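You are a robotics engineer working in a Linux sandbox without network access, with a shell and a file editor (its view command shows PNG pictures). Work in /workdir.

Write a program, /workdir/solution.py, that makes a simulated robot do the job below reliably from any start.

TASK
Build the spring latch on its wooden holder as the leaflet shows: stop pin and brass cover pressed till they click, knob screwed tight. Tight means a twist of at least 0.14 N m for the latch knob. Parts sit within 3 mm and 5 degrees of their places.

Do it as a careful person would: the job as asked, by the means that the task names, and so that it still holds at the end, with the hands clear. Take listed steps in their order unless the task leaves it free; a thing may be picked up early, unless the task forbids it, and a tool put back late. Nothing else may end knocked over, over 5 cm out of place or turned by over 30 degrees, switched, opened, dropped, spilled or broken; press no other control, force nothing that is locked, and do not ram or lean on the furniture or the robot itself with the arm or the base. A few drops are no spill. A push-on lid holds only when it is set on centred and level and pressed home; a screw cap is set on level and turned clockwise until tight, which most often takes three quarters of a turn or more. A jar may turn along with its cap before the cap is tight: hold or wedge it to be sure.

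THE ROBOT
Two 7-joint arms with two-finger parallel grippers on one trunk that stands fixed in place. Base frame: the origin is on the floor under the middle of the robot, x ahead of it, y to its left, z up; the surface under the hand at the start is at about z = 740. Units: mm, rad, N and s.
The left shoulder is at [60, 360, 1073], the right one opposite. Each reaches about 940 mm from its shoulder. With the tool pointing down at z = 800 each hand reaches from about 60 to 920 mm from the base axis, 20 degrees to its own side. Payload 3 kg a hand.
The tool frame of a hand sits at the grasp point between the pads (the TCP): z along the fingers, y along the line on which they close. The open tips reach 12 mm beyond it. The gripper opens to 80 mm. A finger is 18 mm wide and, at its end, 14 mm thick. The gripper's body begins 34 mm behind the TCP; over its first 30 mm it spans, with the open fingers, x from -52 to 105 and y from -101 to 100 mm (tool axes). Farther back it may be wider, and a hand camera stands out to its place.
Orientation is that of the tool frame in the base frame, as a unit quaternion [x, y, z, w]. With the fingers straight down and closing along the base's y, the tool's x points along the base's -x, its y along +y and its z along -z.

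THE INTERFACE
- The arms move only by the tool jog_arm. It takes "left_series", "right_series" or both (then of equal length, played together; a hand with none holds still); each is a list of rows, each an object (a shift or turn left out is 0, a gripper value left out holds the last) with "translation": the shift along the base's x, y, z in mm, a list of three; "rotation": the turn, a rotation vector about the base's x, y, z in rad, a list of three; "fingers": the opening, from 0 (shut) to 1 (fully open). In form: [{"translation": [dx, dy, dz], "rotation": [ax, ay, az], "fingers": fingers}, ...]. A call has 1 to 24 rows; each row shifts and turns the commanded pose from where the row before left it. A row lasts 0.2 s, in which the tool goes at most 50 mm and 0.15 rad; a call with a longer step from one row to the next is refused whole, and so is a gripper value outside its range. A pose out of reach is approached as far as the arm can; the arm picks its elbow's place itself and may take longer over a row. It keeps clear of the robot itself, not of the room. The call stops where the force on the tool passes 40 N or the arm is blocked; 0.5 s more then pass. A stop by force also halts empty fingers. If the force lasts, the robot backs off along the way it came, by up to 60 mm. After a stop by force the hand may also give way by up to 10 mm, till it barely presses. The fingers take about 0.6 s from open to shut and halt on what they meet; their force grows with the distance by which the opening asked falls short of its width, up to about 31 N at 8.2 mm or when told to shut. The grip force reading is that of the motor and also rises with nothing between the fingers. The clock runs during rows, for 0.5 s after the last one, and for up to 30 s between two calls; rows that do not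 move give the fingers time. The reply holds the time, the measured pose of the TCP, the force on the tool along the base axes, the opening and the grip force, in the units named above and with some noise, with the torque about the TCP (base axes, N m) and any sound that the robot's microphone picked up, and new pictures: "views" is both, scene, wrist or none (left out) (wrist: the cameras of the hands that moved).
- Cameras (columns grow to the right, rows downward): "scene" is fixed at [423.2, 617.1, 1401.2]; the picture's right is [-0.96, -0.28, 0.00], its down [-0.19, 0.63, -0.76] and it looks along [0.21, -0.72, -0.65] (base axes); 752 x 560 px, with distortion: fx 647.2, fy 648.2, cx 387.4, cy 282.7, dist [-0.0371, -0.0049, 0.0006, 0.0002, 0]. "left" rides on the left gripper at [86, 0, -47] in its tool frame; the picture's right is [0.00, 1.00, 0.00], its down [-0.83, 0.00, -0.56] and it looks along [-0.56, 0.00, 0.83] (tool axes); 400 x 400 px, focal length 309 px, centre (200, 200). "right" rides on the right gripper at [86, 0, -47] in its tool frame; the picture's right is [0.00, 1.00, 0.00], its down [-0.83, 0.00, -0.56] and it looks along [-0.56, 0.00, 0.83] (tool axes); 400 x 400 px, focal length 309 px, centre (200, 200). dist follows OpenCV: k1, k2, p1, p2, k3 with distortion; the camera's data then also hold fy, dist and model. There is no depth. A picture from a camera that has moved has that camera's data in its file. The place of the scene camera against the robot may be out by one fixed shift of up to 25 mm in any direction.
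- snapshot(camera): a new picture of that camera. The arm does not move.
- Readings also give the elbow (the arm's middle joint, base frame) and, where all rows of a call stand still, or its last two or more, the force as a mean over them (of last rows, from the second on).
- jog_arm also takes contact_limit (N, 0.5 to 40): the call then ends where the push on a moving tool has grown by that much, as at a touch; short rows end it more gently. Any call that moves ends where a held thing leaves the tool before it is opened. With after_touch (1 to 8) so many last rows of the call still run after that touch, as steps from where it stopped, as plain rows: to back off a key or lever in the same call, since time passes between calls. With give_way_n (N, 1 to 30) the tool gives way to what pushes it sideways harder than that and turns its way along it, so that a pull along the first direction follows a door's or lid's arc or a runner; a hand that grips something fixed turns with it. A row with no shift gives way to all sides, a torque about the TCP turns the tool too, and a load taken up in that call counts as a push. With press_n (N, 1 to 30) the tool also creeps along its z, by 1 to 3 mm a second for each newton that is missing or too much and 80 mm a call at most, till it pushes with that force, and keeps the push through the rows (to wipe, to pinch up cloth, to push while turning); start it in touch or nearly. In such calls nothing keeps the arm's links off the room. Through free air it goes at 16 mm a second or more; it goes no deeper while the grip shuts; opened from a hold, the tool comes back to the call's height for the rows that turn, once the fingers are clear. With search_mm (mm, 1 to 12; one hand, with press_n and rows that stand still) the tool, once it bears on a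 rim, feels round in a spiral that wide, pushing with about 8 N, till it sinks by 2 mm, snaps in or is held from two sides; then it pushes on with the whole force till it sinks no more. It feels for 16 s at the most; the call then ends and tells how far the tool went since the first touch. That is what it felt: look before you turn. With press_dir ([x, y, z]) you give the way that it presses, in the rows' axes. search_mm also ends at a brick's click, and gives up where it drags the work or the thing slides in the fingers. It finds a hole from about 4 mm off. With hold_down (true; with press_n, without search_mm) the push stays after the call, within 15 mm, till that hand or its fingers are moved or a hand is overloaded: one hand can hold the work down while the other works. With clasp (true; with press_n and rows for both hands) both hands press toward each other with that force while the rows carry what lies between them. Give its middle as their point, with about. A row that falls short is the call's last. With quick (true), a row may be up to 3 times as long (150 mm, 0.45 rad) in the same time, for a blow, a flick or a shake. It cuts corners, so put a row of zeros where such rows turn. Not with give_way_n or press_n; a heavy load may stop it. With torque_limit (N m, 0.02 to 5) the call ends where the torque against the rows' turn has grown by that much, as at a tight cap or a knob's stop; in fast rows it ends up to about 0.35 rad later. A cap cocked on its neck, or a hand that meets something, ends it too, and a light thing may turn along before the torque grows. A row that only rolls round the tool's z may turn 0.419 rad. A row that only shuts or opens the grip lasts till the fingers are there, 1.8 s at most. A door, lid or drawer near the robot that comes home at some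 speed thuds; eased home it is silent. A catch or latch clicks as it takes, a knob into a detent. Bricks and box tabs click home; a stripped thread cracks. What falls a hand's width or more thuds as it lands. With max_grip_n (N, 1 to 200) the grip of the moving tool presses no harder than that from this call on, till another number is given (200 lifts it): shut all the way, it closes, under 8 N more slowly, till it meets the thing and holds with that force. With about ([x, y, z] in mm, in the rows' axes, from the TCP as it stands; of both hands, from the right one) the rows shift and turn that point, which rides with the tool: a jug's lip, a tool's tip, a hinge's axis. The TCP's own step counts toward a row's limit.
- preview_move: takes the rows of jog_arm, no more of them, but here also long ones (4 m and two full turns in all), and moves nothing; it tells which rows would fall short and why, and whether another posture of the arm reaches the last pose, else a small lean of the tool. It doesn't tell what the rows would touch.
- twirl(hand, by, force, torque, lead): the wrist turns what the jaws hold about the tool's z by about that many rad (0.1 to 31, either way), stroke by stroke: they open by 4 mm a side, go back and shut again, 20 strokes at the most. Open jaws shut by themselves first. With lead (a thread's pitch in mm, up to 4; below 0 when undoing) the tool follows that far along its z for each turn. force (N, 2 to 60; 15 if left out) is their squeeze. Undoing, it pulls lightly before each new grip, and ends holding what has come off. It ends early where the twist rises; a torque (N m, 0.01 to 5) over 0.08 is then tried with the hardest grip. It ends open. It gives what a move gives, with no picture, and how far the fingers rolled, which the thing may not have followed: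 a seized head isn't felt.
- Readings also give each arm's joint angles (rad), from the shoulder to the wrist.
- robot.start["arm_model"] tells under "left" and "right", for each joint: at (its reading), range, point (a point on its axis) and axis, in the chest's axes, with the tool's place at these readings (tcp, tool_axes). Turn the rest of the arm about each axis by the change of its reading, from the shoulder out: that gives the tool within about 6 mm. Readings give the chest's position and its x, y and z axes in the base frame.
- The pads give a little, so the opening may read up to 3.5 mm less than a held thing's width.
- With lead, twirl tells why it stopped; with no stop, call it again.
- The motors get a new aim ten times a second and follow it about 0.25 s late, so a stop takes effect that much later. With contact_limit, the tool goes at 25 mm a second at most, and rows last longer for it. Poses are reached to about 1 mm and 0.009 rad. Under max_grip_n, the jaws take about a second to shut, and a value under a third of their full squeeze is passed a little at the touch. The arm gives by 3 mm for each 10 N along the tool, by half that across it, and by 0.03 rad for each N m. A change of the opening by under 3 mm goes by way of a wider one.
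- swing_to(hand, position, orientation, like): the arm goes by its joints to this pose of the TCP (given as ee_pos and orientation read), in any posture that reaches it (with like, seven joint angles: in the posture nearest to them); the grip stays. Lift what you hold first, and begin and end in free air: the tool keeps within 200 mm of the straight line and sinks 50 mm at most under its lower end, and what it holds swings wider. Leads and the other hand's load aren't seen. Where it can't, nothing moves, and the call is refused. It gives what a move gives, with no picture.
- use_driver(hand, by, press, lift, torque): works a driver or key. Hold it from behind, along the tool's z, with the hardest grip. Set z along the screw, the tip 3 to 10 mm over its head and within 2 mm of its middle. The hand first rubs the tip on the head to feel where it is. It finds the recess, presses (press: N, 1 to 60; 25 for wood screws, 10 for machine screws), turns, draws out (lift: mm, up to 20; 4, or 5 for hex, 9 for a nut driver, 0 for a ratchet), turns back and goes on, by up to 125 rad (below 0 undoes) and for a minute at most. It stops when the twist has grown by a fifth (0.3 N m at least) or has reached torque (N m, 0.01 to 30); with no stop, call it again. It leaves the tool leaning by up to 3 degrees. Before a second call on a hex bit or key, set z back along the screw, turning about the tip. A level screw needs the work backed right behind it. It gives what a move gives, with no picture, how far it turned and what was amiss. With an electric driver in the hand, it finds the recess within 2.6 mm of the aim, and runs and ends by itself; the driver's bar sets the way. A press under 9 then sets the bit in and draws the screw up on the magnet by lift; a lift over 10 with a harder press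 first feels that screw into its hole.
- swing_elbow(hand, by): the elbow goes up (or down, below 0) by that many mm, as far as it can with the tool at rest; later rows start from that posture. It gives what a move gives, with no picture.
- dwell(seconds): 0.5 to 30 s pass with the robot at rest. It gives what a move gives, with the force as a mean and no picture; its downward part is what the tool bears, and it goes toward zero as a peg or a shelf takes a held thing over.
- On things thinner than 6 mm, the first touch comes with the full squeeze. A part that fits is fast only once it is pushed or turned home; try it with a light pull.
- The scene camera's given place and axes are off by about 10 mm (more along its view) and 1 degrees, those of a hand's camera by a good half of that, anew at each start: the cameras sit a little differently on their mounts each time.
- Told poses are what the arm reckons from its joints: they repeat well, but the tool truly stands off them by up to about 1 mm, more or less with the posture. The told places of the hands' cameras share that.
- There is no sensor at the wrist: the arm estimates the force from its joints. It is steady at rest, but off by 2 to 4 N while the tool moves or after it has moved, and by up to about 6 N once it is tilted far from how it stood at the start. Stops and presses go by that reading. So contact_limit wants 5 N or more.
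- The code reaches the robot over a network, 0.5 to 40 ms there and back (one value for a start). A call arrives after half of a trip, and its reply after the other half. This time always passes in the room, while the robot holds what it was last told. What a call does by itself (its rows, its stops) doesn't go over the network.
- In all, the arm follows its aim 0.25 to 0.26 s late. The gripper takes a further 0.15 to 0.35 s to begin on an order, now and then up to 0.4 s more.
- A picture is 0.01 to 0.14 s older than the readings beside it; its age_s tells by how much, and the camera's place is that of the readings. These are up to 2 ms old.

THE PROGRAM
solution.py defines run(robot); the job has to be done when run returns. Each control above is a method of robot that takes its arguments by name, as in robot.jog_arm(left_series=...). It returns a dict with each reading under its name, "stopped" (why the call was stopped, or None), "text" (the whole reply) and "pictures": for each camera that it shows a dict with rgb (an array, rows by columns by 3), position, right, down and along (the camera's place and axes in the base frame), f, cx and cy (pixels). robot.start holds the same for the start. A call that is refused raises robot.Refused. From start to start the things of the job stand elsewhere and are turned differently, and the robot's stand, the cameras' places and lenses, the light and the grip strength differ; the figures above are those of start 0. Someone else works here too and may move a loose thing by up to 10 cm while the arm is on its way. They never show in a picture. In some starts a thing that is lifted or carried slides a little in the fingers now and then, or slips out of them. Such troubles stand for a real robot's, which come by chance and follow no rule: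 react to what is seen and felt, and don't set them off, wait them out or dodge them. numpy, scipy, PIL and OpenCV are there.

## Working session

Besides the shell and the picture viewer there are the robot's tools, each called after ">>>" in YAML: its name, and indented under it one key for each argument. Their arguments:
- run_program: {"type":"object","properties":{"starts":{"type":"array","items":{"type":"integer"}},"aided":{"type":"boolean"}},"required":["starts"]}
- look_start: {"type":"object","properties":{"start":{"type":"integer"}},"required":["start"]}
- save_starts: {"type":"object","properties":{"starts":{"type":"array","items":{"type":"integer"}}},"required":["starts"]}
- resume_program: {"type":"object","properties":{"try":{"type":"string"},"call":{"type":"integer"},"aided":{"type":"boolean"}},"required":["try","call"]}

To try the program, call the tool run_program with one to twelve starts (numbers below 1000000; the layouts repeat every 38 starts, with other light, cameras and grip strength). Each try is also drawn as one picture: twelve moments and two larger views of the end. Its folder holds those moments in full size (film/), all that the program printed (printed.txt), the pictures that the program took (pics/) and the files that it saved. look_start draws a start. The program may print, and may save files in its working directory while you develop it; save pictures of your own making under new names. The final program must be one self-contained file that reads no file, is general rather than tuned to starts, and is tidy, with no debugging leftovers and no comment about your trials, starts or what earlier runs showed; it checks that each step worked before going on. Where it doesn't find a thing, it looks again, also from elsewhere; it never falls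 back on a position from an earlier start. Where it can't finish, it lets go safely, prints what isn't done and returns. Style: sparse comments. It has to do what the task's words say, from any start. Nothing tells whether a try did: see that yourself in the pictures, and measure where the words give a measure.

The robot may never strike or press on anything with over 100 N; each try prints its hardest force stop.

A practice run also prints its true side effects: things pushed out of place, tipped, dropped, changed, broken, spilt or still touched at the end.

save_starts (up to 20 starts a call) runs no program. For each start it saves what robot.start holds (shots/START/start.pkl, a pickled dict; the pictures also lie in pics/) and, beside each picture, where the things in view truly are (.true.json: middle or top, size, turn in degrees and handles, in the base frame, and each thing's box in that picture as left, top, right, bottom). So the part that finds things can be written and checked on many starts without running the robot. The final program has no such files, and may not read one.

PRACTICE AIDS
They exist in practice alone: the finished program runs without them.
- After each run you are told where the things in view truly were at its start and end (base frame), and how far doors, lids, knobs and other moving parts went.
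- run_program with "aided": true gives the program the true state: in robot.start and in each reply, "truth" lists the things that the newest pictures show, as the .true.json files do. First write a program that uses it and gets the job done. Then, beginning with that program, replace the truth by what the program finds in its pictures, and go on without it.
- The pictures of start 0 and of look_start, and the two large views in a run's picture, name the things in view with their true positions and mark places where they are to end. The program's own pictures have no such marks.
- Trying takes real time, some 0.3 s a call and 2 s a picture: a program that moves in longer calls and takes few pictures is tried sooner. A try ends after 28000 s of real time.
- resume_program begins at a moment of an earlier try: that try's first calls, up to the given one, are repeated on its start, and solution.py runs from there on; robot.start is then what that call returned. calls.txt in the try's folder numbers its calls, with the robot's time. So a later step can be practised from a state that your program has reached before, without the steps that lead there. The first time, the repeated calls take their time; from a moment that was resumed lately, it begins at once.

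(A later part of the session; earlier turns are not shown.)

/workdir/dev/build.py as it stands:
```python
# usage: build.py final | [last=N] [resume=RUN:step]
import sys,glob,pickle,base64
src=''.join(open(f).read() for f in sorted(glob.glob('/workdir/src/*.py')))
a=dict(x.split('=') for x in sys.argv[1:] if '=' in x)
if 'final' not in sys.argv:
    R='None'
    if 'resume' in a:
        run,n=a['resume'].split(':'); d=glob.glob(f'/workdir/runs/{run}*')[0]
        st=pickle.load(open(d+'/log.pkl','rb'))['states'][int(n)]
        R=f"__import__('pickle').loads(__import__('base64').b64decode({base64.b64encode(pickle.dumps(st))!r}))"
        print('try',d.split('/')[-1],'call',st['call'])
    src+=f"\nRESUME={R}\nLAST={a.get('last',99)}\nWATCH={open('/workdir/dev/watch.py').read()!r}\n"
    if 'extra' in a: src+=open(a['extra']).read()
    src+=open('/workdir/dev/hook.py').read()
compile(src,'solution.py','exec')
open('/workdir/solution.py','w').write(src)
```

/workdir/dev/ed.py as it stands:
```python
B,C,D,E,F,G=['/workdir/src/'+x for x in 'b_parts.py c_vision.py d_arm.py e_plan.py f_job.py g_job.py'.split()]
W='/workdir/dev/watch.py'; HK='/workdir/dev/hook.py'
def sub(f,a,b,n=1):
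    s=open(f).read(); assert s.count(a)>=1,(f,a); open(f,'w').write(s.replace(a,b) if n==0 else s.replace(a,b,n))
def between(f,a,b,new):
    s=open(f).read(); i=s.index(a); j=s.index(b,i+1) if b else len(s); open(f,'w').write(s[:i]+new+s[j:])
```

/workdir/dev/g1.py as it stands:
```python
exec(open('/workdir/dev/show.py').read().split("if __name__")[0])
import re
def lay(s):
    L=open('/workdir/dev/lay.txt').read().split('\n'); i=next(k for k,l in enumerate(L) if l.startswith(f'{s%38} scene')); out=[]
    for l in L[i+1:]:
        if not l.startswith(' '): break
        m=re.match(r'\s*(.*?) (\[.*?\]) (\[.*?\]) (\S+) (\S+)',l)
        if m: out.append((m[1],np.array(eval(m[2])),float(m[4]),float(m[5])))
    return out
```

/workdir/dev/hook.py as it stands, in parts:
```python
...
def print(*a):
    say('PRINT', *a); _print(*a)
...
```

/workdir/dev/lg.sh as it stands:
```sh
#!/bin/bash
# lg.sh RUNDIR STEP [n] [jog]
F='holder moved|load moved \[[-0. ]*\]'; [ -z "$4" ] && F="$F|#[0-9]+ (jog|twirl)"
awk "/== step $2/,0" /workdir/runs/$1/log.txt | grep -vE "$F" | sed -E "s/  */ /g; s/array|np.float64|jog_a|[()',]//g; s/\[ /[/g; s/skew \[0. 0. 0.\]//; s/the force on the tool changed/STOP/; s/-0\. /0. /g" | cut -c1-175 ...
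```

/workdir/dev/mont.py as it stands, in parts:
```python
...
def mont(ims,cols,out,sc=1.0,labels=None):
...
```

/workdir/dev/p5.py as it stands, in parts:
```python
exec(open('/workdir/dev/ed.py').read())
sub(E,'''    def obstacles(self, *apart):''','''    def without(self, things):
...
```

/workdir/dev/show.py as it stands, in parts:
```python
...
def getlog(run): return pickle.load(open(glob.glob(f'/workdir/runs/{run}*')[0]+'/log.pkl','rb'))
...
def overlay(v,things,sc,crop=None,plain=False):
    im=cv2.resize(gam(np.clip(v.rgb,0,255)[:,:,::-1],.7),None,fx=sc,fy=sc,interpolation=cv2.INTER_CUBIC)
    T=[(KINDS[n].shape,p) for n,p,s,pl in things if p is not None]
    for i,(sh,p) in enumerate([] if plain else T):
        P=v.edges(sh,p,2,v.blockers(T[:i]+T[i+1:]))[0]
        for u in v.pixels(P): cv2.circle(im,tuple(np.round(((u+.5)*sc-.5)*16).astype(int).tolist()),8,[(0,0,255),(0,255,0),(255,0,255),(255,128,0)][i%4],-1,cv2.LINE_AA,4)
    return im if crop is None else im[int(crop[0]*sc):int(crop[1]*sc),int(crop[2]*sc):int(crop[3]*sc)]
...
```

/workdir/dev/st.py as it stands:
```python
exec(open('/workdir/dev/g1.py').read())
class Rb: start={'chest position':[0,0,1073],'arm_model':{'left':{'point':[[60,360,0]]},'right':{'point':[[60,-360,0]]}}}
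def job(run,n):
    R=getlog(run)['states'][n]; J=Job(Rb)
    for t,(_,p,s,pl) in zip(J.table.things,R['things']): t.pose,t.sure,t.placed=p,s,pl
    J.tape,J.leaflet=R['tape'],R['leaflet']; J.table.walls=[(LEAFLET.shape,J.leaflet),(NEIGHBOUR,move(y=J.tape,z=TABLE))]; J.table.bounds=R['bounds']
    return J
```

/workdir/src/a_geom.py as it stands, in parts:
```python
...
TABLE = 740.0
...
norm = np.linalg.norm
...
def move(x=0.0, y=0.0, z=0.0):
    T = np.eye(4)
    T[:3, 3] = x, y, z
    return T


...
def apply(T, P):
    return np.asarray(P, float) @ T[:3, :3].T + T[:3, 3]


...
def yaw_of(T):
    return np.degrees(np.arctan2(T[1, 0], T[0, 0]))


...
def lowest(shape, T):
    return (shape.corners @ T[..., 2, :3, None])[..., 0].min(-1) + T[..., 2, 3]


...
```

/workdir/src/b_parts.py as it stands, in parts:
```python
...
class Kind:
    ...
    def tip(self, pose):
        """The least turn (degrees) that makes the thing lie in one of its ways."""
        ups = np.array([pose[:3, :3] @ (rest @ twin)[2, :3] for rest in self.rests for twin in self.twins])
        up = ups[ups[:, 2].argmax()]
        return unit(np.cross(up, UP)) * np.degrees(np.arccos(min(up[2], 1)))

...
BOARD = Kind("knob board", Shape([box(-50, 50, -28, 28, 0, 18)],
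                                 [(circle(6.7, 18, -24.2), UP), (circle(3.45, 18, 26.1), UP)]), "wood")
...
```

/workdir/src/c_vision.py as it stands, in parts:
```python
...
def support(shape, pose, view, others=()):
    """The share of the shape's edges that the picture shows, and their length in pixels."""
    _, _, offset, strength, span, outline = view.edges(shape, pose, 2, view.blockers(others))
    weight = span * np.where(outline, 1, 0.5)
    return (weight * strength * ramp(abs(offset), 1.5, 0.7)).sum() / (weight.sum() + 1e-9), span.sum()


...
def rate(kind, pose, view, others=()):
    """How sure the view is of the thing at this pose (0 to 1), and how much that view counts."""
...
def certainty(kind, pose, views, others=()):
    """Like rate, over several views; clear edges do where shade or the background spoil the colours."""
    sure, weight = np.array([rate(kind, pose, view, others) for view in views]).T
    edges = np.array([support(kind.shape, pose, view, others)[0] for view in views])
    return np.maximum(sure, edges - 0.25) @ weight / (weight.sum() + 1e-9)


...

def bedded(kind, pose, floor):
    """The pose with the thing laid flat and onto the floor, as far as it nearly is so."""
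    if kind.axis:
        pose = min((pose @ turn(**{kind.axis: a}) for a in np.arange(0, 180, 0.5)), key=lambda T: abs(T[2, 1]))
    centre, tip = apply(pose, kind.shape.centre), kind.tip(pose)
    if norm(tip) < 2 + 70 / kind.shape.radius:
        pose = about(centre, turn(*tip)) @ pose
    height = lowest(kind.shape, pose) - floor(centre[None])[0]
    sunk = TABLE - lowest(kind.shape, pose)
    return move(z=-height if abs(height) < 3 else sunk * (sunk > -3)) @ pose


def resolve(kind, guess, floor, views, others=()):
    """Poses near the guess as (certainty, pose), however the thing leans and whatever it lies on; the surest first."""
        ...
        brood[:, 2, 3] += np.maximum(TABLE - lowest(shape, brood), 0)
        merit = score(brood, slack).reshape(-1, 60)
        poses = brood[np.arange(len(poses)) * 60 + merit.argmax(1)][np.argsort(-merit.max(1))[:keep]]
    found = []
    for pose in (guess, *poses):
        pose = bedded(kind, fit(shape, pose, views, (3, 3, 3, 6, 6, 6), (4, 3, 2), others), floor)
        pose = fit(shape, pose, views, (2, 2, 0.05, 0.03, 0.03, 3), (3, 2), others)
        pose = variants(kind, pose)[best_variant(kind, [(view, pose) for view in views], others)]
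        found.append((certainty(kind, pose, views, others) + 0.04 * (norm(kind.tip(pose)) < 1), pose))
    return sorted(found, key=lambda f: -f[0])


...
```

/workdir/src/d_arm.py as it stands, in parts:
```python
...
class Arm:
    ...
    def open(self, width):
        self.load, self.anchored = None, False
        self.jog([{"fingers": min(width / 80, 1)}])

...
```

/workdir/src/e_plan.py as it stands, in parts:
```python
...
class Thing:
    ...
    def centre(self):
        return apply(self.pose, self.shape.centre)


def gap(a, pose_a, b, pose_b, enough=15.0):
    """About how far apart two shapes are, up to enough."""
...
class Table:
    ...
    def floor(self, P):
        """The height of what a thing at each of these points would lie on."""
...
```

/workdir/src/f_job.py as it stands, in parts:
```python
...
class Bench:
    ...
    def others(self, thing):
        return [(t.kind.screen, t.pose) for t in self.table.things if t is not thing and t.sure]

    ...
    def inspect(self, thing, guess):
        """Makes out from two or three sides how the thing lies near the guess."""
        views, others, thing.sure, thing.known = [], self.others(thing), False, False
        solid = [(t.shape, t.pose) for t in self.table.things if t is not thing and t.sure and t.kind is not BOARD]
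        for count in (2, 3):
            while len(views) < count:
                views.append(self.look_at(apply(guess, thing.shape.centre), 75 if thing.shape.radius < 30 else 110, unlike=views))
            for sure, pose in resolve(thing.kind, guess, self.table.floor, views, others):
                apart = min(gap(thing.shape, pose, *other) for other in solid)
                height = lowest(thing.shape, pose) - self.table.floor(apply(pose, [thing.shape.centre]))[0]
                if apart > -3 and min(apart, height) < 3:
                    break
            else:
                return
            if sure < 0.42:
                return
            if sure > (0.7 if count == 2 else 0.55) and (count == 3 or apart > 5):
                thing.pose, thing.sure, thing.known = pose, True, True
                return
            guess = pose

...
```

View /workdir/dev/v.png

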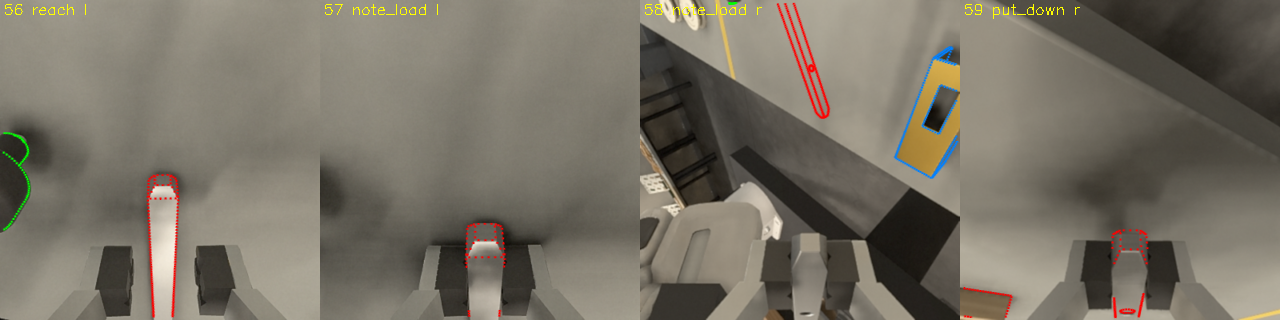

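```bash
cd /workdir && dev/lg.sh 040_start0 4 24 | cut -c1-170; cat dev/r1.py; sed -n 1,25p dev/show.py
```

```text
== step 4 at call 314 clock 600.9
 plan spring [834.6 -36.1 751. ] tilt 0 8.9 right lean [-1.2 -22. ] [-21.9 -0.1] yaw 177 90 open 33.6  at [-1.  0.  9.6] to [705.  -10.6 783.7]
 take spring True moved [-0.1 -0.4 0. 0.1] rates [0.88 0.78]
 NOTE drop spring [28. -2.]
 SETBACK #332 the spring slipped out of the fingers
== step 4 at call 334 clock 626.1
 stock spring:[629 -25 751]
 inspect spring True [626.2 -24.4 758.4] tilt 0 v108 tip 0 res [0.56 629 -22 751 0.64 626 -24 758]
 plan spring [626.2 -24.4 758.4] tilt 0 3.8 right lean [0. -0.] [0.1 -0.1] yaw 77 90 open 33.6  at [0.  0.  8.5] to [705.  -9.7 782.7]
 take spring False moved [-0.5 -2.4 0. -1.5] rates [0.61 0.31]
 stock spring:[630 -25 751]
 inspect spring True [626.3 -24.5 758.5] tilt 0 v114 tip 0 res [0.57 629 -23 751 0.64 626 -25 759]
 plan spring [626.3 -24.5 758.5] tilt 0 3.8 right lean [0. -0.] [0.1 -0.1] yaw 77 90 open 33.6  at [0.  0.  8.5] to [705.  -9.7 782.7]
 take spring True moved [-0.3 -2.4 0. -2. ] rates [0.59 0.37]
 v118 load moved [-3.7 -0.2 7.2 0. 6.9 0. ] rate 0.66
 hover leave [1.7 -0.2 50.2]
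 SETBACK #381 the spring didnt meet the posts
== step 4 at call 388 clock 710.7
 stock spring:[628 -26 751]
 inspect spring False [628.2 -26.1 751. ] tilt False v124 tip False res [0.63 635 -28 757 0.54 625 -26 759]
 stock spring:None
 inspect spring False [712.5 -3. 784.5] tilt False v128 tip False res [0.54 709 4 777 0.5 705 4 780]
 stock spring:None
 inspect spring False [540.3 -193.5 751. ] tilt False v138 tip False res [0.37 542 -221 765]
# regression of resolve on logged inspect views
exec(open('/workdir/dev/st.py').read())
for run in sys.argv[1].split(','):
    L=getlog(run)['log']; idx=[i for i,e in enumerate(L) if e['tag']=='look_at']
    txt=open(glob.glob(f'/workdir/runs/{run}')[0]+'/log.txt').read()
    done=0
    for m in re.finditer(r'inspect (\D+) (True|False) \[(.*?)\] tilt (\d+) v(\d+)',txt):
        i=int(m[5]); V=[vw(L[i-1]),vw(L[i])]; kind=KINDS[m[1]]; c=np.array(m[3].split(),float)
        J=job(run,1)
        for t,(_,p,s,pl) in zip(J.table.things,L[i]['things']): t.pose,t.sure,t.placed=p,s,pl
        th=min((t for t in J.kit if t.kind is kind),key=lambda t:norm(t.centre-c))
        t0=time.time(); g=move(*(c+(6,-7,0))[:2],TABLE)@kind.rests[0]
        R=resolve(kind,g,J.table.floor,V,J.others(th))
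        s,p=R[0]; print(run,m[1],m[2],c,m[4],'->',round(s,2),apply(p,kind.shape.centre)-c,round(np.degrees(np.arccos(np.clip(p[2,2],-1,1)))),'dyaw',round(wrap(yaw_of(p)-yaw_of(th.pose))),'tip',round(norm(kind.tip(p))),[round(x[0],2) for x in R[1:8:2]],round(time.time()-t0))
        done+=1
        if done>=int(sys.argv[2]): break
# usage: show.py RUN "[indices]" cols scale [plain] [crop]
exec(open('/workdir/dev/lib.py').read())
import os
KINDS={k.name:k for k in (HOLDER,PLATE,GUIDE,SPRING,BAR,PIN,COVER,KNOB,BOARD)}
def getlog(run): return pickle.load(open(glob.glob(f'/workdir/runs/{run}*')[0]+'/log.pkl','rb'))
def vw(e):
    c=Camera(); c.mount=e['mount']; c.grey=e['grey']; return View(c,e['pic'],e['tool'],e['width'])
def overlay(v,things,sc,crop=None,plain=False):
    im=cv2.resize(gam(np.clip(v.rgb,0,255)[:,:,::-1],.7),None,fx=sc,fy=sc,interpolation=cv2.INTER_CUBIC)
    T=[(KINDS[n].shape,p) for n,p,s,pl in things if p is not None]
    for i,(sh,p) in enumerate([] if plain else T):
        P=v.edges(sh,p,2,v.blockers(T[:i]+T[i+1:]))[0]
        for u in v.pixels(P): cv2.circle(im,tuple(np.round(((u+.5)*sc-.5)*16).astype(int).tolist()),8,[(0,0,255),(0,255,0),(255,0,255),(255,128,0)][i%4],-1,cv2.LINE_AA,4)
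    return im if crop is None else im[int(crop[0]*sc):int(crop[1]*sc),int(crop[2]*sc):int(crop[3]*sc)]
if __name__=='__main__' and sys.argv[0].endswith('show.py'):
    if os.path.exists('/workdir/dev/v.png'): os.remove('/workdir/dev/v.png')
    L=getlog(sys.argv[1])['log']; sel=eval(sys.argv[2]); idx=[i for i,e in enumerate(L) if e['tag']==sel] if isinstance(sel,str) else list(sel)
    crop=next((eval(a) for a in sys.argv[5:] if a[0]=='('),None)
    mont([overlay(vw(L[i]),L[i]['things'],float(sys.argv[4]),crop,'plain' in sys.argv) for i in idx],int(sys.argv[3]),'/workdir/dev/v.png',1,[f"{i} {L[i]['tag']} {L[i]['side'][0]}" for i in idx])
```

```bash
cd /workdir && cat > dev/r2.py <<'EOF'
# r2.py RUN "[views]" kitindex "(x,y)" : resolve candidates with pictures
exec(open('/workdir/dev/st.py').read())
run=sys.argv[1]; L=getlog(run)['log']; idx=eval(sys.argv[2]); V=[vw(L[i]) for i in idx]
J=job(run,min(k for k in getlog(run)['states'] if k%10))
for t,(_,p,s,pl) in zip(J.table.things,L[idx[0]]['things']): t.pose,t.sure,t.placed=p,s,pl
th=J.kit[int(sys.argv[3])]; kind=th.kind; g=move(*eval(sys.argv[4]),TABLE)@kind.rests[0]
solid=[(t.shape,t.pose) for t in J.table.things if t is not th and t.sure and t.kind is not BOARD]
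R=resolve(kind,g,J.table.floor,V,J.others(th))
for s,p in R[:9]: print(round(s,2),apply(p,kind.shape.centre),round(yaw_of(p)),'tip',round(norm(kind.tip(p))),'gap',round(min(gap(kind.shape,p,*o) for o in solid),1),[np.round(rate(kind,p,v,J.others(th))[0],2) for v in V],[np.round(support(kind.shape,p,v,J.others(th))[0],2) for v in V])
th.pose=R[0][1]
mont([overlay(v,[(t.kind.name,t.pose,0,0) for t in J.table.things],1) for v in V],len(V),'/workdir/dev/v.png',1,[str(i) for i in idx])
for e in L[idx[0]]['truth'] or []:
    if kind.name.split()[-1] in str(e.get('name')): print(e)
EOF
python dev/r2.py 040_start0 "[106,107,108]" 8 "(629,-25)"
```

```text
0.65 [626.44 -23.8  758.13] 78 tip 0 gap -0.3 [np.float64(0.49), np.float64(0.62), np.float64(0.72)] [np.float64(0.45), np.float64(0.38), np.float64(0.45)]
0.64 [626.22 -24.39 758.44] -102 tip 0 gap -0.1 [np.float64(0.53), np.float64(0.56), np.float64(0.71)] [np.float64(0.43), np.float64(0.43), np.float64(0.48)]
0.64 [626.22 -24.39 758.45] -102 tip 0 gap -0.1 [np.float64(0.53), np.float64(0.56), np.float64(0.7)] [np.float64(0.43), np.float64(0.43), np.float64(0.48)]
0.63 [626.22 -24.42 758.41] -102 tip 0 gap -0.2 [np.float64(0.53), np.float64(0.55), np.float64(0.71)] [np.float64(0.43), np.float64(0.43), np.float64(0.49)]
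0.63 [626.23 -24.34 758.41] -103 tip 0 gap -0.1 [np.float64(0.52), np.float64(0.55), np.float64(0.7)] [np.float64(0.44), np.float64(0.43), np.float64(0.48)]
0.62 [626.33 -23.92 758.42] -102 tip 0 gap -0.1 [np.float64(0.48), np.float64(0.53), np.float64(0.71)] [np.float64(0.45), np.float64(0.39), np.float64(0.49)]
0.61 [626.18 -24.57 758.39] -102 tip 0 gap -0.2 [np.float64(0.49), np.float64(0.55), np.float64(0.67)] [np.float64(0.42), np.float64(0.42), np.float64(0.49)]
0.6 [626.   -24.29 757.92] -102 tip 0 gap -0.8 [np.float64(0.49), np.float64(0.47), np.float64(0.68)] [np.float64(0.39), np.float64(0.14), np.float64(0.47)]
0.6 [626.21 -24.51 758.43] 78 tip 0 gap -0.1 [np.float64(0.49), np.float64(0.48), np.float64(0.69)] [np.float64(0.42), np.float64(0.43), np.float64(0.49)]
{'name': 'coil spring', 'centre': [629.0, -24.0, 751.0], 'size': [46.0, 22.0, 22.0], 'yaw': 78.0, 'tilt': 114, 'foot_top_z': [737.0, 766.0]}
```

View /workdir/dev/v.png

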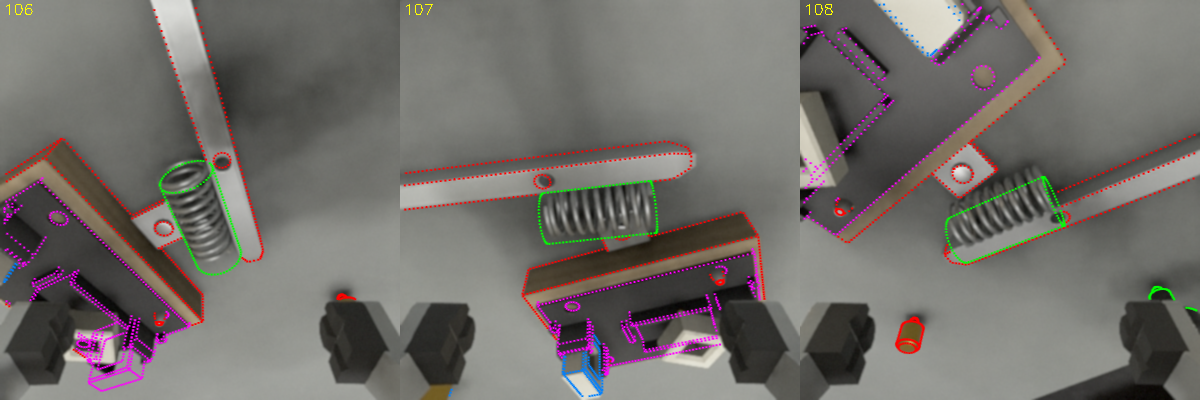

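```bash
cd /workdir && cat > /tmp/e.py <<'EOF'
exec(open('/workdir/dev/ed.py').read())
sub(C,'''        found.append((certainty(kind, pose, views, others) + 0.04 * (norm(kind.tip(pose)) < 1), pose))
    return sorted(found, key=lambda f: -f[0])
''','''        found.append((certainty(kind, pose, views, others) + 0.04 * (norm(kind.tip(pose)) < 1), pose))
    return sorted(found, key=lambda f: 0.12 * (height(shape, f[1], floor) > 1) - f[0])
''')
sub(C,'''def bedded(kind, pose, floor):''','''def height(shape, pose, floor):
    return lowest(shape, pose) - floor(apply(pose, [shape.centre]))[0]


def bedded(kind, pose, floor):''')
sub(C,'''    height = lowest(kind.shape, pose) - floor(centre[None])[0]
    sunk = TABLE - lowest(kind.shape, pose)
    return move(z=-height if abs(height) < 3 else sunk * (sunk > -3)) @ pose
''','''    above, sunk = height(kind.shape, pose, floor), TABLE - lowest(kind.shape, pose)
    return move(z=-above if abs(above) < 3 else sunk * (sunk > -3)) @ pose
''')
sub(C,'def height(shape','def clearance(shape'); sub(C,'(height(shape, f[1]','(clearance(shape, f[1]'); sub(C,'height(kind.shape, pose, floor)','clearance(kind.shape, pose, floor)')
sub(F,'''                height = lowest(thing.shape, pose) - self.table.floor(apply(pose, [thing.shape.centre]))[0]
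                if apart > -3 and min(apart, height) < 3:''','''                if apart > -3 and min(apart, clearance(thing.shape, pose, self.table.floor)) < 3:''')
EOF
python /tmp/e.py; python dev/r2.py 040_start0 "[106,107,108]" 8 "(629,-25)" | head -3 | cut -c1-60; python dev/build.py
```

```text
0.65 [626.44 -23.8  758.13] 78 tip 0 gap -0.3 [np.float64(0.
0.64 [626.22 -24.39 758.44] -102 tip 0 gap -0.1 [np.float64(
0.64 [626.22 -24.39 758.45] -102 tip 0 gap -0.1 [np.float64(
```

>>> run_program:
  starts: [2,6,7,8,22,23,24,26,27,28]

```text
start 2: the program ran to its end; ended at 2426 s after 1550 calls; force stops 0; side effects: none; picture: runs/043_start2/film.png
truly, at the start (base frame, mm): latch plate middle [662.0, 231.0, 749.0], turned -63.0 degrees; nylon guide middle [542.0, 81.0, 753.0], turned -19.0 degrees; nylon guide middle [553.0, 149.0, 753.0], turned 76.0 degrees; coil spring middle [502.0, 244.0, 751.0], turned -20.0 degrees; latch bar middle [614.0, -54.0, 746.0], turned 163.0 degrees; brass cover middle [755.0, -56.0, 754.0], turned 93.0 degrees; latch knob middle [751.0, 112.0, 760.0], turned -63.0 degrees; stop pin middle [460.0, -22.0, 750.0], turned -117.0 degrees; nylon wheel middle [498.0, 400.0, 749.0], turned -90.0 degrees; rubber buffer middle [590.0, 399.0, 769.0], turned -90.0 degrees; rubber buffer middle [590.0, 451.0, 769.0], turned -90.0 degrees; axle washer middle [640.0, 399.0, 770.0], turned -90.0 degrees; nylon wheel middle [490.0, 495.0, 749.0], turned -90.0 degrees; axle washer middle [640.0, 451.0, 770.0], turned -90.0 degrees; knob board middle [520.0, -165.0, 749.0], turned -90.0 degrees; brass bush middle [690.0, 399.0, 773.0], turned -90.0 degrees
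truly, at the end (base frame, mm): latch plate middle [655.0, 29.0, 769.0], turned -90.0 degrees; nylon guide middle [655.0, -13.0, 776.0], turned -90.0 degrees; nylon guide middle [655.0, 71.0, 776.0], turned 90.0 degrees; coil spring middle [510.0, 223.0, 763.0], turned -173.0 degrees; latch bar middle [614.0, -54.0, 746.0], turned 163.0 degrees; brass cover middle [755.0, -56.0, 754.0], turned 93.0 degrees; latch knob middle [751.0, 112.0, 760.0], turned -63.0 degrees; stop pin middle [460.0, -22.0, 750.0], turned -117.0 degrees; nylon wheel middle [498.0, 400.0, 749.0], turned -90.0 degrees; rubber buffer middle [590.0, 399.0, 769.0], turned -90.0 degrees; nylon wheel middle [490.0, 495.0, 749.0], turned -90.0 degrees; rubber buffer middle [590.0, 451.0, 769.0], turned -90.0 degrees; axle washer middle [640.0, 399.0, 770.0], turned -90.0 degrees; axle washer middle [640.0, 451.0, 770.0], turned -90.0 degrees; knob board middle [520.0, -165.0, 749.0], turned -90.0 degrees; brass bush middle [690.0, 399.0, 773.0], turned -90.0 degrees
Stopped: the spring couldn't be taken. Not done: spring, bar, stop pin, cover, knob.

start 6: the program ran to its end; ended at 626 s after 331 calls; force stops 0; side effects: none; picture: runs/043_start6/film.png
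truly, at the start (base frame, mm): latch plate middle [664.0, 232.0, 749.0], turned 161.0 degrees; nylon guide middle [628.0, 50.0, 753.0], turned 105.0 degrees; nylon guide middle [414.0, 191.0, 753.0], turned -150.0 degrees; coil spring middle [553.0, 175.0, 751.0], turned 84.0 degrees; latch bar middle [663.0, 129.0, 746.0], turned 167.0 degrees; brass cover middle [695.0, -178.0, 754.0], turned -164.0 degrees; latch knob middle [616.0, -261.0, 760.0], turned 130.0 degrees; stop pin middle [411.0, 77.0, 750.0], turned -93.0 degrees; rubber buffer middle [540.0, 349.0, 769.0], turned -90.0 degrees; axle washer middle [590.0, 349.0, 770.0], turned -90.0 degrees; rubber buffer middle [540.0, 401.0, 769.0], turned -90.0 degrees; nylon wheel middle [448.0, 350.0, 749.0], turned -90.0 degrees; axle washer middle [590.0, 401.0, 770.0], turned -90.0 degrees; brass bush middle [640.0, 349.0, 773.0], turned -90.0 degrees; brass bush middle [640.0, 401.0, 773.0], turned -90.0 degrees; axle board middle [615.0, 375.0, 756.0], turned -90.0 degrees
truly, at the end (base frame, mm): latch plate middle [605.0, -20.0, 769.0], turned -91.0 degrees; nylon guide middle [604.0, -62.0, 776.0], turned 89.0 degrees; nylon guide middle [606.0, 22.0, 776.0], turned 89.0 degrees; coil spring middle [605.0, -11.0, 776.0], turned 89.0 degrees; latch bar middle [604.0, -27.0, 775.0], turned -91.0 degrees; brass cover middle [605.0, -20.0, 777.0], turned -91.0 degrees; latch knob middle [604.0, -44.0, 796.0], turned 113.0 degrees; stop pin middle [606.0, 41.0, 785.0], turned -121.0 degrees; nylon wheel middle [448.0, 350.0, 749.0], turned -90.0 degrees; rubber buffer middle [540.0, 349.0, 769.0], turned -90.0 degrees; rubber buffer middle [540.0, 401.0, 769.0], turned -90.0 degrees; nylon wheel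 middle [440.0, 445.0, 749.0], turned -90.0 degrees; axle washer middle [590.0, 349.0, 770.0], turned -90.0 degrees; axle washer middle [590.0, 401.0, 770.0], turned -90.0 degrees; knob board middle [471.0, -215.0, 749.0], turned -90.0 degrees; brass bush middle [640.0, 349.0, 773.0], turned -90.0 degrees

start 7: the program ran to its end; ended at 661 s after 338 calls; force stops 0; side effects: none; picture: runs/043_start7/film.png
truly, at the start (base frame, mm): latch plate middle [734.0, 159.0, 749.0], turned 17.0 degrees; nylon guide middle [496.0, 25.0, 753.0], turned -66.0 degrees; nylon guide middle [489.0, 209.0, 753.0], turned -133.0 degrees; coil spring middle [567.0, 70.0, 751.0], turned 102.0 degrees; latch bar middle [623.0, 264.0, 746.0], turned -80.0 degrees; brass cover middle [702.0, -140.0, 754.0], turned -32.0 degrees; latch knob middle [526.0, -71.0, 760.0], turned -63.0 degrees; stop pin middle [612.0, -239.0, 750.0], turned 132.0 degrees; rubber buffer middle [640.0, 399.0, 769.0], turned -90.0 degrees; axle washer middle [690.0, 399.0, 770.0], turned -90.0 degrees; nylon wheel middle [548.0, 400.0, 749.0], turned -90.0 degrees; rubber buffer middle [640.0, 451.0, 769.0], turned -90.0 degrees; axle washer middle [690.0, 451.0, 770.0], turned -90.0 degrees; brass bush middle [740.0, 399.0, 773.0], turned -90.0 degrees; axle board middle [715.0, 425.0, 756.0], turned -90.0 degrees; brass bush middle [740.0, 451.0, 773.0], turned -90.0 degrees
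truly, at the end (base frame, mm): latch plate middle [705.0, 30.0, 769.0], turned -91.0 degrees; nylon guide middle [706.0, 72.0, 776.0], turned 89.0 degrees; coil spring middle [705.0, 39.0, 776.0], turned 89.0 degrees; latch bar middle [705.0, 26.0, 775.0], turned -92.0 degrees; brass cover middle [705.0, 30.0, 777.0], turned -91.0 degrees; latch knob middle [704.0, 9.0, 796.0], turned 152.0 degrees; stop pin middle [707.0, 94.0, 785.0], turned 103.0 degrees; nylon wheel middle [548.0, 400.0, 749.0], turned -90.0 degrees; rubber buffer middle [640.0, 399.0, 769.0], turned -90.0 degrees; rubber buffer middle [640.0, 451.0, 769.0], turned -90.0 degrees; knob board middle [570.0, -165.0, 749.0], turned -90.0 degrees; axle washer middle [690.0, 399.0, 770.0], turned -90.0 degrees; axle washer middle [690.0, 451.0, 770.0], turned -90.0 degrees; axle board middle [715.0, 425.0, 756.0], turned -90.0 degrees; brass bush middle [740.0, 399.0, 773.0], turned -90.0 degrees; brass bush middle [740.0, 451.0, 773.0], turned -90.0 degrees

start 8: the program ran to its end; ended at 647 s after 341 calls; force stops 0; side effects: none; picture: runs/043_start8/film.png
truly, at the start (base frame, mm): latch plate middle [736.0, 143.0, 749.0], turned 103.0 degrees; nylon guide middle [463.0, 153.0, 753.0], turned -145.0 degrees; nylon guide middle [461.0, 84.0, 753.0], turned -122.0 degrees; coil spring middle [599.0, 234.0, 751.0], turned 116.0 degrees; latch bar middle [576.0, 47.0, 746.0], turned -136.0 degrees; brass cover middle [695.0, -163.0, 754.0], turned 64.0 degrees; latch knob middle [470.0, -48.0, 760.0], turned -95.0 degrees; stop pin middle [575.0, -88.0, 750.0], turned -170.0 degrees; knob board middle [520.0, -215.0, 749.0], turned -90.0 degrees; axle washer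 middle [640.0, 349.0, 770.0], turned -90.0 degrees; rubber buffer middle [590.0, 349.0, 769.0], turned -90.0 degrees; brass bush middle [690.0, 349.0, 773.0], turned -90.0 degrees; axle bolt middle [740.0, 349.0, 765.0], turned -70.0 degrees; axle washer middle [640.0, 401.0, 770.0], turned -90.0 degrees; rubber buffer middle [590.0, 401.0, 769.0], turned -90.0 degrees; brass bush middle [690.0, 401.0, 773.0], turned -90.0 degrees
truly, at the end (base frame, mm): latch plate middle [655.0, -20.0, 769.0], turned -91.0 degrees; nylon guide middle [655.0, 22.0, 776.0], turned -90.0 degrees; coil spring middle [655.0, -11.0, 776.0], turned 90.0 degrees; latch bar middle [654.0, -24.0, 775.0], turned -90.0 degrees; brass cover middle [655.0, -20.0, 777.0], turned -91.0 degrees; stop pin middle [655.0, 43.0, 785.0], turned 162.0 degrees; nylon wheel middle [498.0, 350.0, 749.0], turned -90.0 degrees; nylon wheel middle [490.0, 445.0, 749.0], turned -90.0 degrees; rubber buffer middle [590.0, 349.0, 769.0], turned -90.0 degrees; rubber buffer middle [590.0, 401.0, 769.0], turned -90.0 degrees; knob board middle [520.0, -215.0, 749.0], turned -90.0 degrees; axle washer middle [640.0, 349.0, 770.0], turned -90.0 degrees; axle washer middle [640.0, 401.0, 770.0], turned -90.0 degrees; axle board middle [665.0, 375.0, 756.0], turned -90.0 degrees; brass bush middle [690.0, 349.0, 773.0], turned -90.0 degrees; brass bush middle [690.0, 401.0, 773.0], turned -90.0 degrees

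start 22: the program ran to its end; ended at 640 s after 350 calls; force stops 0; side effects: none; picture: runs/043_start22/film.png
truly, at the start (base frame, mm): latch plate middle [752.0, 135.0, 749.0], turned -177.0 degrees; nylon guide middle [495.0, 133.0, 753.0], turned -27.0 degrees; nylon guide middle [721.0, 269.0, 753.0], turned 4.0 degrees; coil spring middle [664.0, 245.0, 751.0], turned -107.0 degrees; latch bar middle [559.0, -68.0, 746.0], turned -141.0 degrees; latch knob middle [612.0, 222.0, 760.0], turned -168.0 degrees; stop pin middle [582.0, 91.0, 750.0], turned -135.0 degrees; knob board middle [570.0, -215.0, 749.0], turned -90.0 degrees; nylon wheel middle [548.0, 350.0, 749.0], turned -90.0 degrees; rubber buffer middle [640.0, 349.0, 769.0], turned -90.0 degrees; nylon wheel middle [540.0, 445.0, 749.0], turned -90.0 degrees; rubber buffer middle [640.0, 401.0, 769.0], turned -90.0 degrees; axle washer middle [690.0, 349.0, 770.0], turned -90.0 degrees; axle washer middle [690.0, 401.0, 770.0], turned -90.0 degrees; leaflet middle [991.0, -26.0, 873.0], turned -93.0 degrees; brass bush middle [740.0, 349.0, 773.0], turned -90.0 degrees
truly, at the end (base frame, mm): latch plate middle [705.0, -20.0, 769.0], turned -91.0 degrees; nylon guide middle [706.0, 22.0, 776.0], turned -91.0 degrees; coil spring middle [706.0, -10.0, 776.0], turned -90.0 degrees; latch bar middle [705.0, -24.0, 775.0], turned -92.0 degrees; brass cover middle [705.0, -20.0, 777.0], turned -91.0 degrees; latch knob middle [704.0, -41.0, 796.0], turned 36.0 degrees; stop pin middle [707.0, 44.0, 785.0], turned 180.0 degrees; rubber buffer middle [640.0, 349.0, 769.0], turned -90.0 degrees; knob board middle [570.0, -215.0, 749.0], turned -90.0 degrees;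 axle washer middle [690.0, 349.0, 770.0], turned -90.0 degrees; axle board middle [715.0, 375.0, 756.0], turned -90.0 degrees; brass bush middle [740.0, 349.0, 773.0], turned -90.0 degrees; axle bolt middle [790.0, 349.0, 765.0], turned -70.0 degrees

start 23: the program ran to its end; ended at 414 s after 218 calls; force stops 0; side effects: none; picture: runs/043_start23/film.png
truly, at the start (base frame, mm): latch plate middle [786.0, 163.0, 749.0], turned 111.0 degrees; nylon guide middle [572.0, 147.0, 753.0], turned 135.0 degrees; nylon guide middle [692.0, 112.0, 753.0], turned 95.0 degrees; coil spring middle [589.0, 253.0, 751.0], turned 153.0 degrees; latch bar middle [782.0, 339.0, 746.0], turned -176.0 degrees; brass cover middle [589.0, 68.0, 754.0], turned 37.0 degrees; latch knob middle [720.0, -147.0, 760.0], turned 170.0 degrees; stop pin middle [514.0, -220.0, 750.0], turned -140.0 degrees; knob board middle [570.0, -165.0, 749.0], turned -90.0 degrees; nylon wheel middle [548.0, 400.0, 749.0], turned -90.0 degrees; rubber buffer middle [640.0, 399.0, 769.0], turned -90.0 degrees; rubber buffer middle [640.0, 451.0, 769.0], turned -90.0 degrees; nylon wheel middle [540.0, 495.0, 749.0], turned -90.0 degrees; axle washer middle [690.0, 399.0, 770.0], turned -90.0 degrees; axle washer middle [690.0, 451.0, 770.0], turned -90.0 degrees; brass bush middle [740.0, 399.0, 773.0], turned -90.0 degrees
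truly, at the end (base frame, mm): latch plate middle [705.0, 31.0, 769.0], turned -90.0 degrees; nylon guide middle [704.0, -11.0, 776.0], turned 90.0 degrees; nylon guide middle [705.0, 73.0, 776.0], turned 90.0 degrees; coil spring middle [705.0, 40.0, 776.0], turned 90.0 degrees; latch bar middle [782.0, 339.0, 746.0], turned -176.0 degrees; brass cover middle [589.0, 68.0, 754.0], turned 37.0 degrees; latch knob middle [570.0, -191.0, 772.0], turned 171.0 degrees; stop pin middle [514.0, -220.0, 750.0], turned -140.0 degrees; nylon wheel middle [548.0, 400.0, 749.0], turned -90.0 degrees; nylon wheel middle [540.0, 495.0, 749.0], turned -90.0 degrees; rubber buffer middle [640.0, 399.0, 769.0], turned -90.0 degrees; rubber buffer middle [640.0, 451.0, 769.0], turned -90.0 degrees; knob board middle [570.0, -165.0, 749.0], turned -90.0 degrees; axle washer middle [690.0, 399.0, 770.0], turned -90.0 degrees; axle washer middle [690.0, 451.0, 770.0], turned -90.0 degrees; axle board middle [715.0, 425.0, 756.0], turned -90.0 degrees
Stopped: the bar couldn't be taken. Not done: bar, stop pin, cover, knob.

start 24: the program ran to its end; ended at 646 s after 333 calls; force stops 0; side effects: none; picture: runs/043_start24/film.png
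truly, at the start (base frame, mm): latch plate middle [731.0, 99.0, 749.0], turned -152.0 degrees; nylon guide middle [458.0, 151.0, 753.0], turned 116.0 degrees; nylon guide middle [484.0, -44.0, 753.0], turned -69.0 degrees; coil spring middle [589.0, 125.0, 751.0], turned 81.0 degrees; latch bar middle [572.0, -16.0, 746.0], turned 48.0 degrees; brass cover middle [740.0, -197.0, 754.0], turned 40.0 degrees; latch knob middle [542.0, -135.0, 760.0], turned 150.0 degrees; stop pin middle [415.0, -71.0, 750.0], turned -53.0 degrees; rubber buffer middle [590.0, 299.0, 769.0], turned -90.0 degrees; axle washer middle [640.0, 299.0, 770.0], turned -90.0 degrees; nylon wheel middle [498.0, 300.0, 749.0], turned -90.0 degrees; rubber buffer middle [590.0, 351.0, 769.0], turned -90.0 degrees; brass bush middle [690.0, 299.0, 773.0], turned -90.0 degrees; axle washer middle [640.0, 351.0, 770.0], turned -90.0 degrees; axle board middle [665.0, 325.0, 756.0], turned -90.0 degrees; knob board middle [520.0, -265.0, 749.0], turned -90.0 degrees
truly, at the end (base frame, mm): latch plate middle [655.0, -70.0, 769.0], turned -91.0 degrees; nylon guide middle [655.0, -28.0, 776.0], turned 89.0 degrees; nylon guide middle [654.0, -112.0, 776.0], turned -91.0 degrees; coil spring middle [655.0, -60.0, 776.0], turned 89.0 degrees; latch bar middle [654.0, -74.0, 775.0], turned -91.0 degrees; brass cover middle [655.0, -70.0, 777.0], turned -91.0 degrees; latch knob middle [654.0, -91.0, 796.0], turned 6.0 degrees; stop pin middle [655.0, -6.0, 785.0], turned -71.0 degrees; nylon wheel middle [490.0, 395.0, 749.0], turned -90.0 degrees; nylon wheel middle [498.0, 300.0, 749.0], turned -90.0 degrees; rubber buffer middle [590.0, 351.0, 769.0], turned -90.0 degrees; knob board middle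 [520.0, -265.0, 749.0], turned -90.0 degrees; rubber buffer middle [590.0, 299.0, 769.0], turned -90.0 degrees; axle washer middle [640.0, 351.0, 770.0], turned -90.0 degrees; axle washer middle [640.0, 299.0, 770.0], turned -90.0 degrees; brass bush middle [690.0, 351.0, 773.0], turned -90.0 degrees

start 26: the program ran to its end; ended at 1159 s after 633 calls; force stops 0; side effects: none; picture: runs/043_start26/film.png
truly, at the start (base frame, mm): latch plate middle [727.0, 26.0, 749.0], turned 68.0 degrees; nylon guide middle [581.0, 100.0, 753.0], turned 32.0 degrees; nylon guide middle [727.0, -195.0, 753.0], turned 133.0 degrees; coil spring middle [621.0, -166.0, 751.0], turned 85.0 degrees; latch bar middle [505.0, -149.0, 746.0], turned -98.0 degrees; brass cover middle [802.0, -298.0, 754.0], turned 92.0 degrees; latch knob middle [733.0, -328.0, 760.0], turned 52.0 degrees; stop pin middle [677.0, -229.0, 750.0], turned 9.0 degrees; nylon wheel middle [548.0, 250.0, 749.0], turned -90.0 degrees; rubber buffer middle [640.0, 249.0, 769.0], turned -90.0 degrees; knob board middle [570.0, -315.0, 749.0], turned -90.0 degrees; axle washer middle [690.0, 249.0, 770.0], turned -90.0 degrees; rubber buffer middle [640.0, 301.0, 769.0], turned -90.0 degrees; nylon wheel middle [540.0, 345.0, 749.0], turned -90.0 degrees; axle washer middle [690.0, 301.0, 770.0], turned -90.0 degrees; brass bush middle [740.0, 249.0, 773.0], turned -90.0 degrees
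truly, at the end (base frame, mm): latch plate middle [705.0, -120.0, 769.0], turned -91.0 degrees; nylon guide middle [706.0, -78.0, 776.0], turned 89.0 degrees; nylon guide middle [704.0, -162.0, 776.0], turned -91.0 degrees; latch bar middle [705.0, -122.0, 775.0], turned -92.0 degrees; brass cover middle [705.0, -120.0, 777.0], turned -91.0 degrees; latch knob middle [704.0, -139.0, 796.0], turned -94.0 degrees; stop pin middle [707.0, -55.0, 785.0], turned -35.0 degrees; nylon wheel middle [540.0, 345.0, 749.0], turned -90.0 degrees; knob board middle [570.0, -315.0, 749.0], turned -90.0 degrees; nylon wheel middle [548.0, 250.0, 749.0], turned -90.0 degrees
Stopped: the knob doesn't get tight. Not done: knob.

start 27: the program ran to its end; ended at 675 s after 341 calls; force stops 0; side effects: none; picture: runs/043_start27/film.png
truly, at the start (base frame, mm): latch plate middle [718.0, 166.0, 749.0], turned -43.0 degrees; nylon guide middle [733.0, 41.0, 753.0], turned 57.0 degrees; coil spring middle [633.0, 44.0, 751.0], turned -106.0 degrees; latch bar middle [700.0, -194.0, 746.0], turned 107.0 degrees; brass cover middle [866.0, -256.0, 754.0], turned -142.0 degrees; latch knob middle [838.0, -166.0, 760.0], turned 149.0 degrees; stop pin middle [551.0, -348.0, 750.0], turned 157.0 degrees; knob board middle [620.0, -265.0, 749.0], turned -90.0 degrees; nylon wheel middle [598.0, 300.0, 749.0], turned -90.0 degrees; rubber buffer middle [690.0, 299.0, 769.0], turned -90.0 degrees; nylon wheel middle [590.0, 395.0, 749.0], turned -90.0 degrees; rubber buffer middle [690.0, 351.0, 769.0], turned -90.0 degrees; axle washer middle [740.0, 299.0, 770.0], turned -90.0 degrees; axle washer middle [740.0, 351.0, 770.0], turned -90.0 degrees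; brass bush middle [790.0, 299.0, 773.0], turned -90.0 degrees; axle board middle [765.0, 325.0, 756.0], turned -90.0 degrees
truly, at the end (base frame, mm): latch plate middle [755.0, -70.0, 769.0], turned -91.0 degrees; nylon guide middle [754.0, -112.0, 776.0], turned -91.0 degrees; nylon guide middle [756.0, -28.0, 776.0], turned 89.0 degrees; coil spring middle [755.0, -60.0, 776.0], turned -91.0 degrees; latch bar middle [755.0, -74.0, 775.0], turned -91.0 degrees; brass cover middle [755.0, -70.0, 777.0], turned -91.0 degrees; latch knob middle [754.0, -91.0, 796.0], turned 28.0 degrees; stop pin middle [756.0, -6.0, 785.0], turned 141.0 degrees; knob board middle [619.0, -264.0, 749.0], turned -91.0 degrees; axle washer middle [740.0, 299.0, 770.0], turned -90.0 degrees; axle board middle [765.0, 325.0, 756.0], turned -90.0 degrees; brass bush middle [790.0, 299.0, 773.0], turned -90.0 degrees

start 28: the program ran to its end; ended at 764 s after 431 calls; force stops 0; side effects: none; picture: runs/043_start28/film.png
truly, at the start (base frame, mm): latch plate middle [680.0, 69.0, 749.0], turned 176.0 degrees; nylon guide middle [630.0, 185.0, 753.0], turned 138.0 degrees; nylon guide middle [470.0, 84.0, 753.0], turned -59.0 degrees; coil spring middle [596.0, -215.0, 751.0], turned 99.0 degrees; latch bar middle [540.0, -55.0, 746.0], turned 121.0 degrees; brass cover middle [662.0, -203.0, 754.0], turned -111.0 degrees; latch knob middle [827.0, -243.0, 760.0], turned 41.0 degrees; stop pin middle [451.0, -311.0, 750.0], turned 66.0 degrees; rubber buffer middle [590.0, 299.0, 769.0], turned -90.0 degrees; nylon wheel middle [498.0, 300.0, 749.0], turned -90.0 degrees; axle washer middle [640.0, 299.0, 770.0], turned -90.0 degrees; rubber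 buffer middle [590.0, 351.0, 769.0], turned -90.0 degrees; axle washer middle [640.0, 351.0, 770.0], turned -90.0 degrees; brass bush middle [690.0, 299.0, 773.0], turned -90.0 degrees; knob board middle [520.0, -265.0, 749.0], turned -90.0 degrees; axle board middle [665.0, 325.0, 756.0], turned -90.0 degrees
truly, at the end (base frame, mm): latch plate middle [655.0, -70.0, 769.0], turned -91.0 degrees; nylon guide middle [654.0, -112.0, 776.0], turned 89.0 degrees; nylon guide middle [655.0, -27.0, 776.0], turned -91.0 degrees; coil spring middle [655.0, -60.0, 776.0], turned 89.0 degrees; latch bar middle [654.0, -74.0, 775.0], turned -91.0 degrees; brass cover middle [655.0, -70.0, 777.0], turned -91.0 degrees; latch knob middle [654.0, -91.0, 796.0], turned -112.0 degrees; stop pin middle [655.0, -6.0, 785.0], turned 76.0 degrees; nylon wheel middle [490.0, 395.0, 749.0], turned -90.0 degrees; nylon wheel middle [498.0, 300.0, 749.0], turned -90.0 degrees; rubber buffer middle [590.0, 351.0, 769.0], turned -90.0 degrees; knob board middle [520.0, -265.0, 749.0], turned -90.0 degrees; rubber buffer middle [590.0, 299.0, 769.0], turned -90.0 degrees; axle washer middle [640.0, 351.0, 770.0], turned -90.0 degrees; axle washer middle [640.0, 299.0, 770.0], turned -90.0 degrees; brass bush middle [690.0, 351.0, 773.0], turned -90.0 degrees
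```

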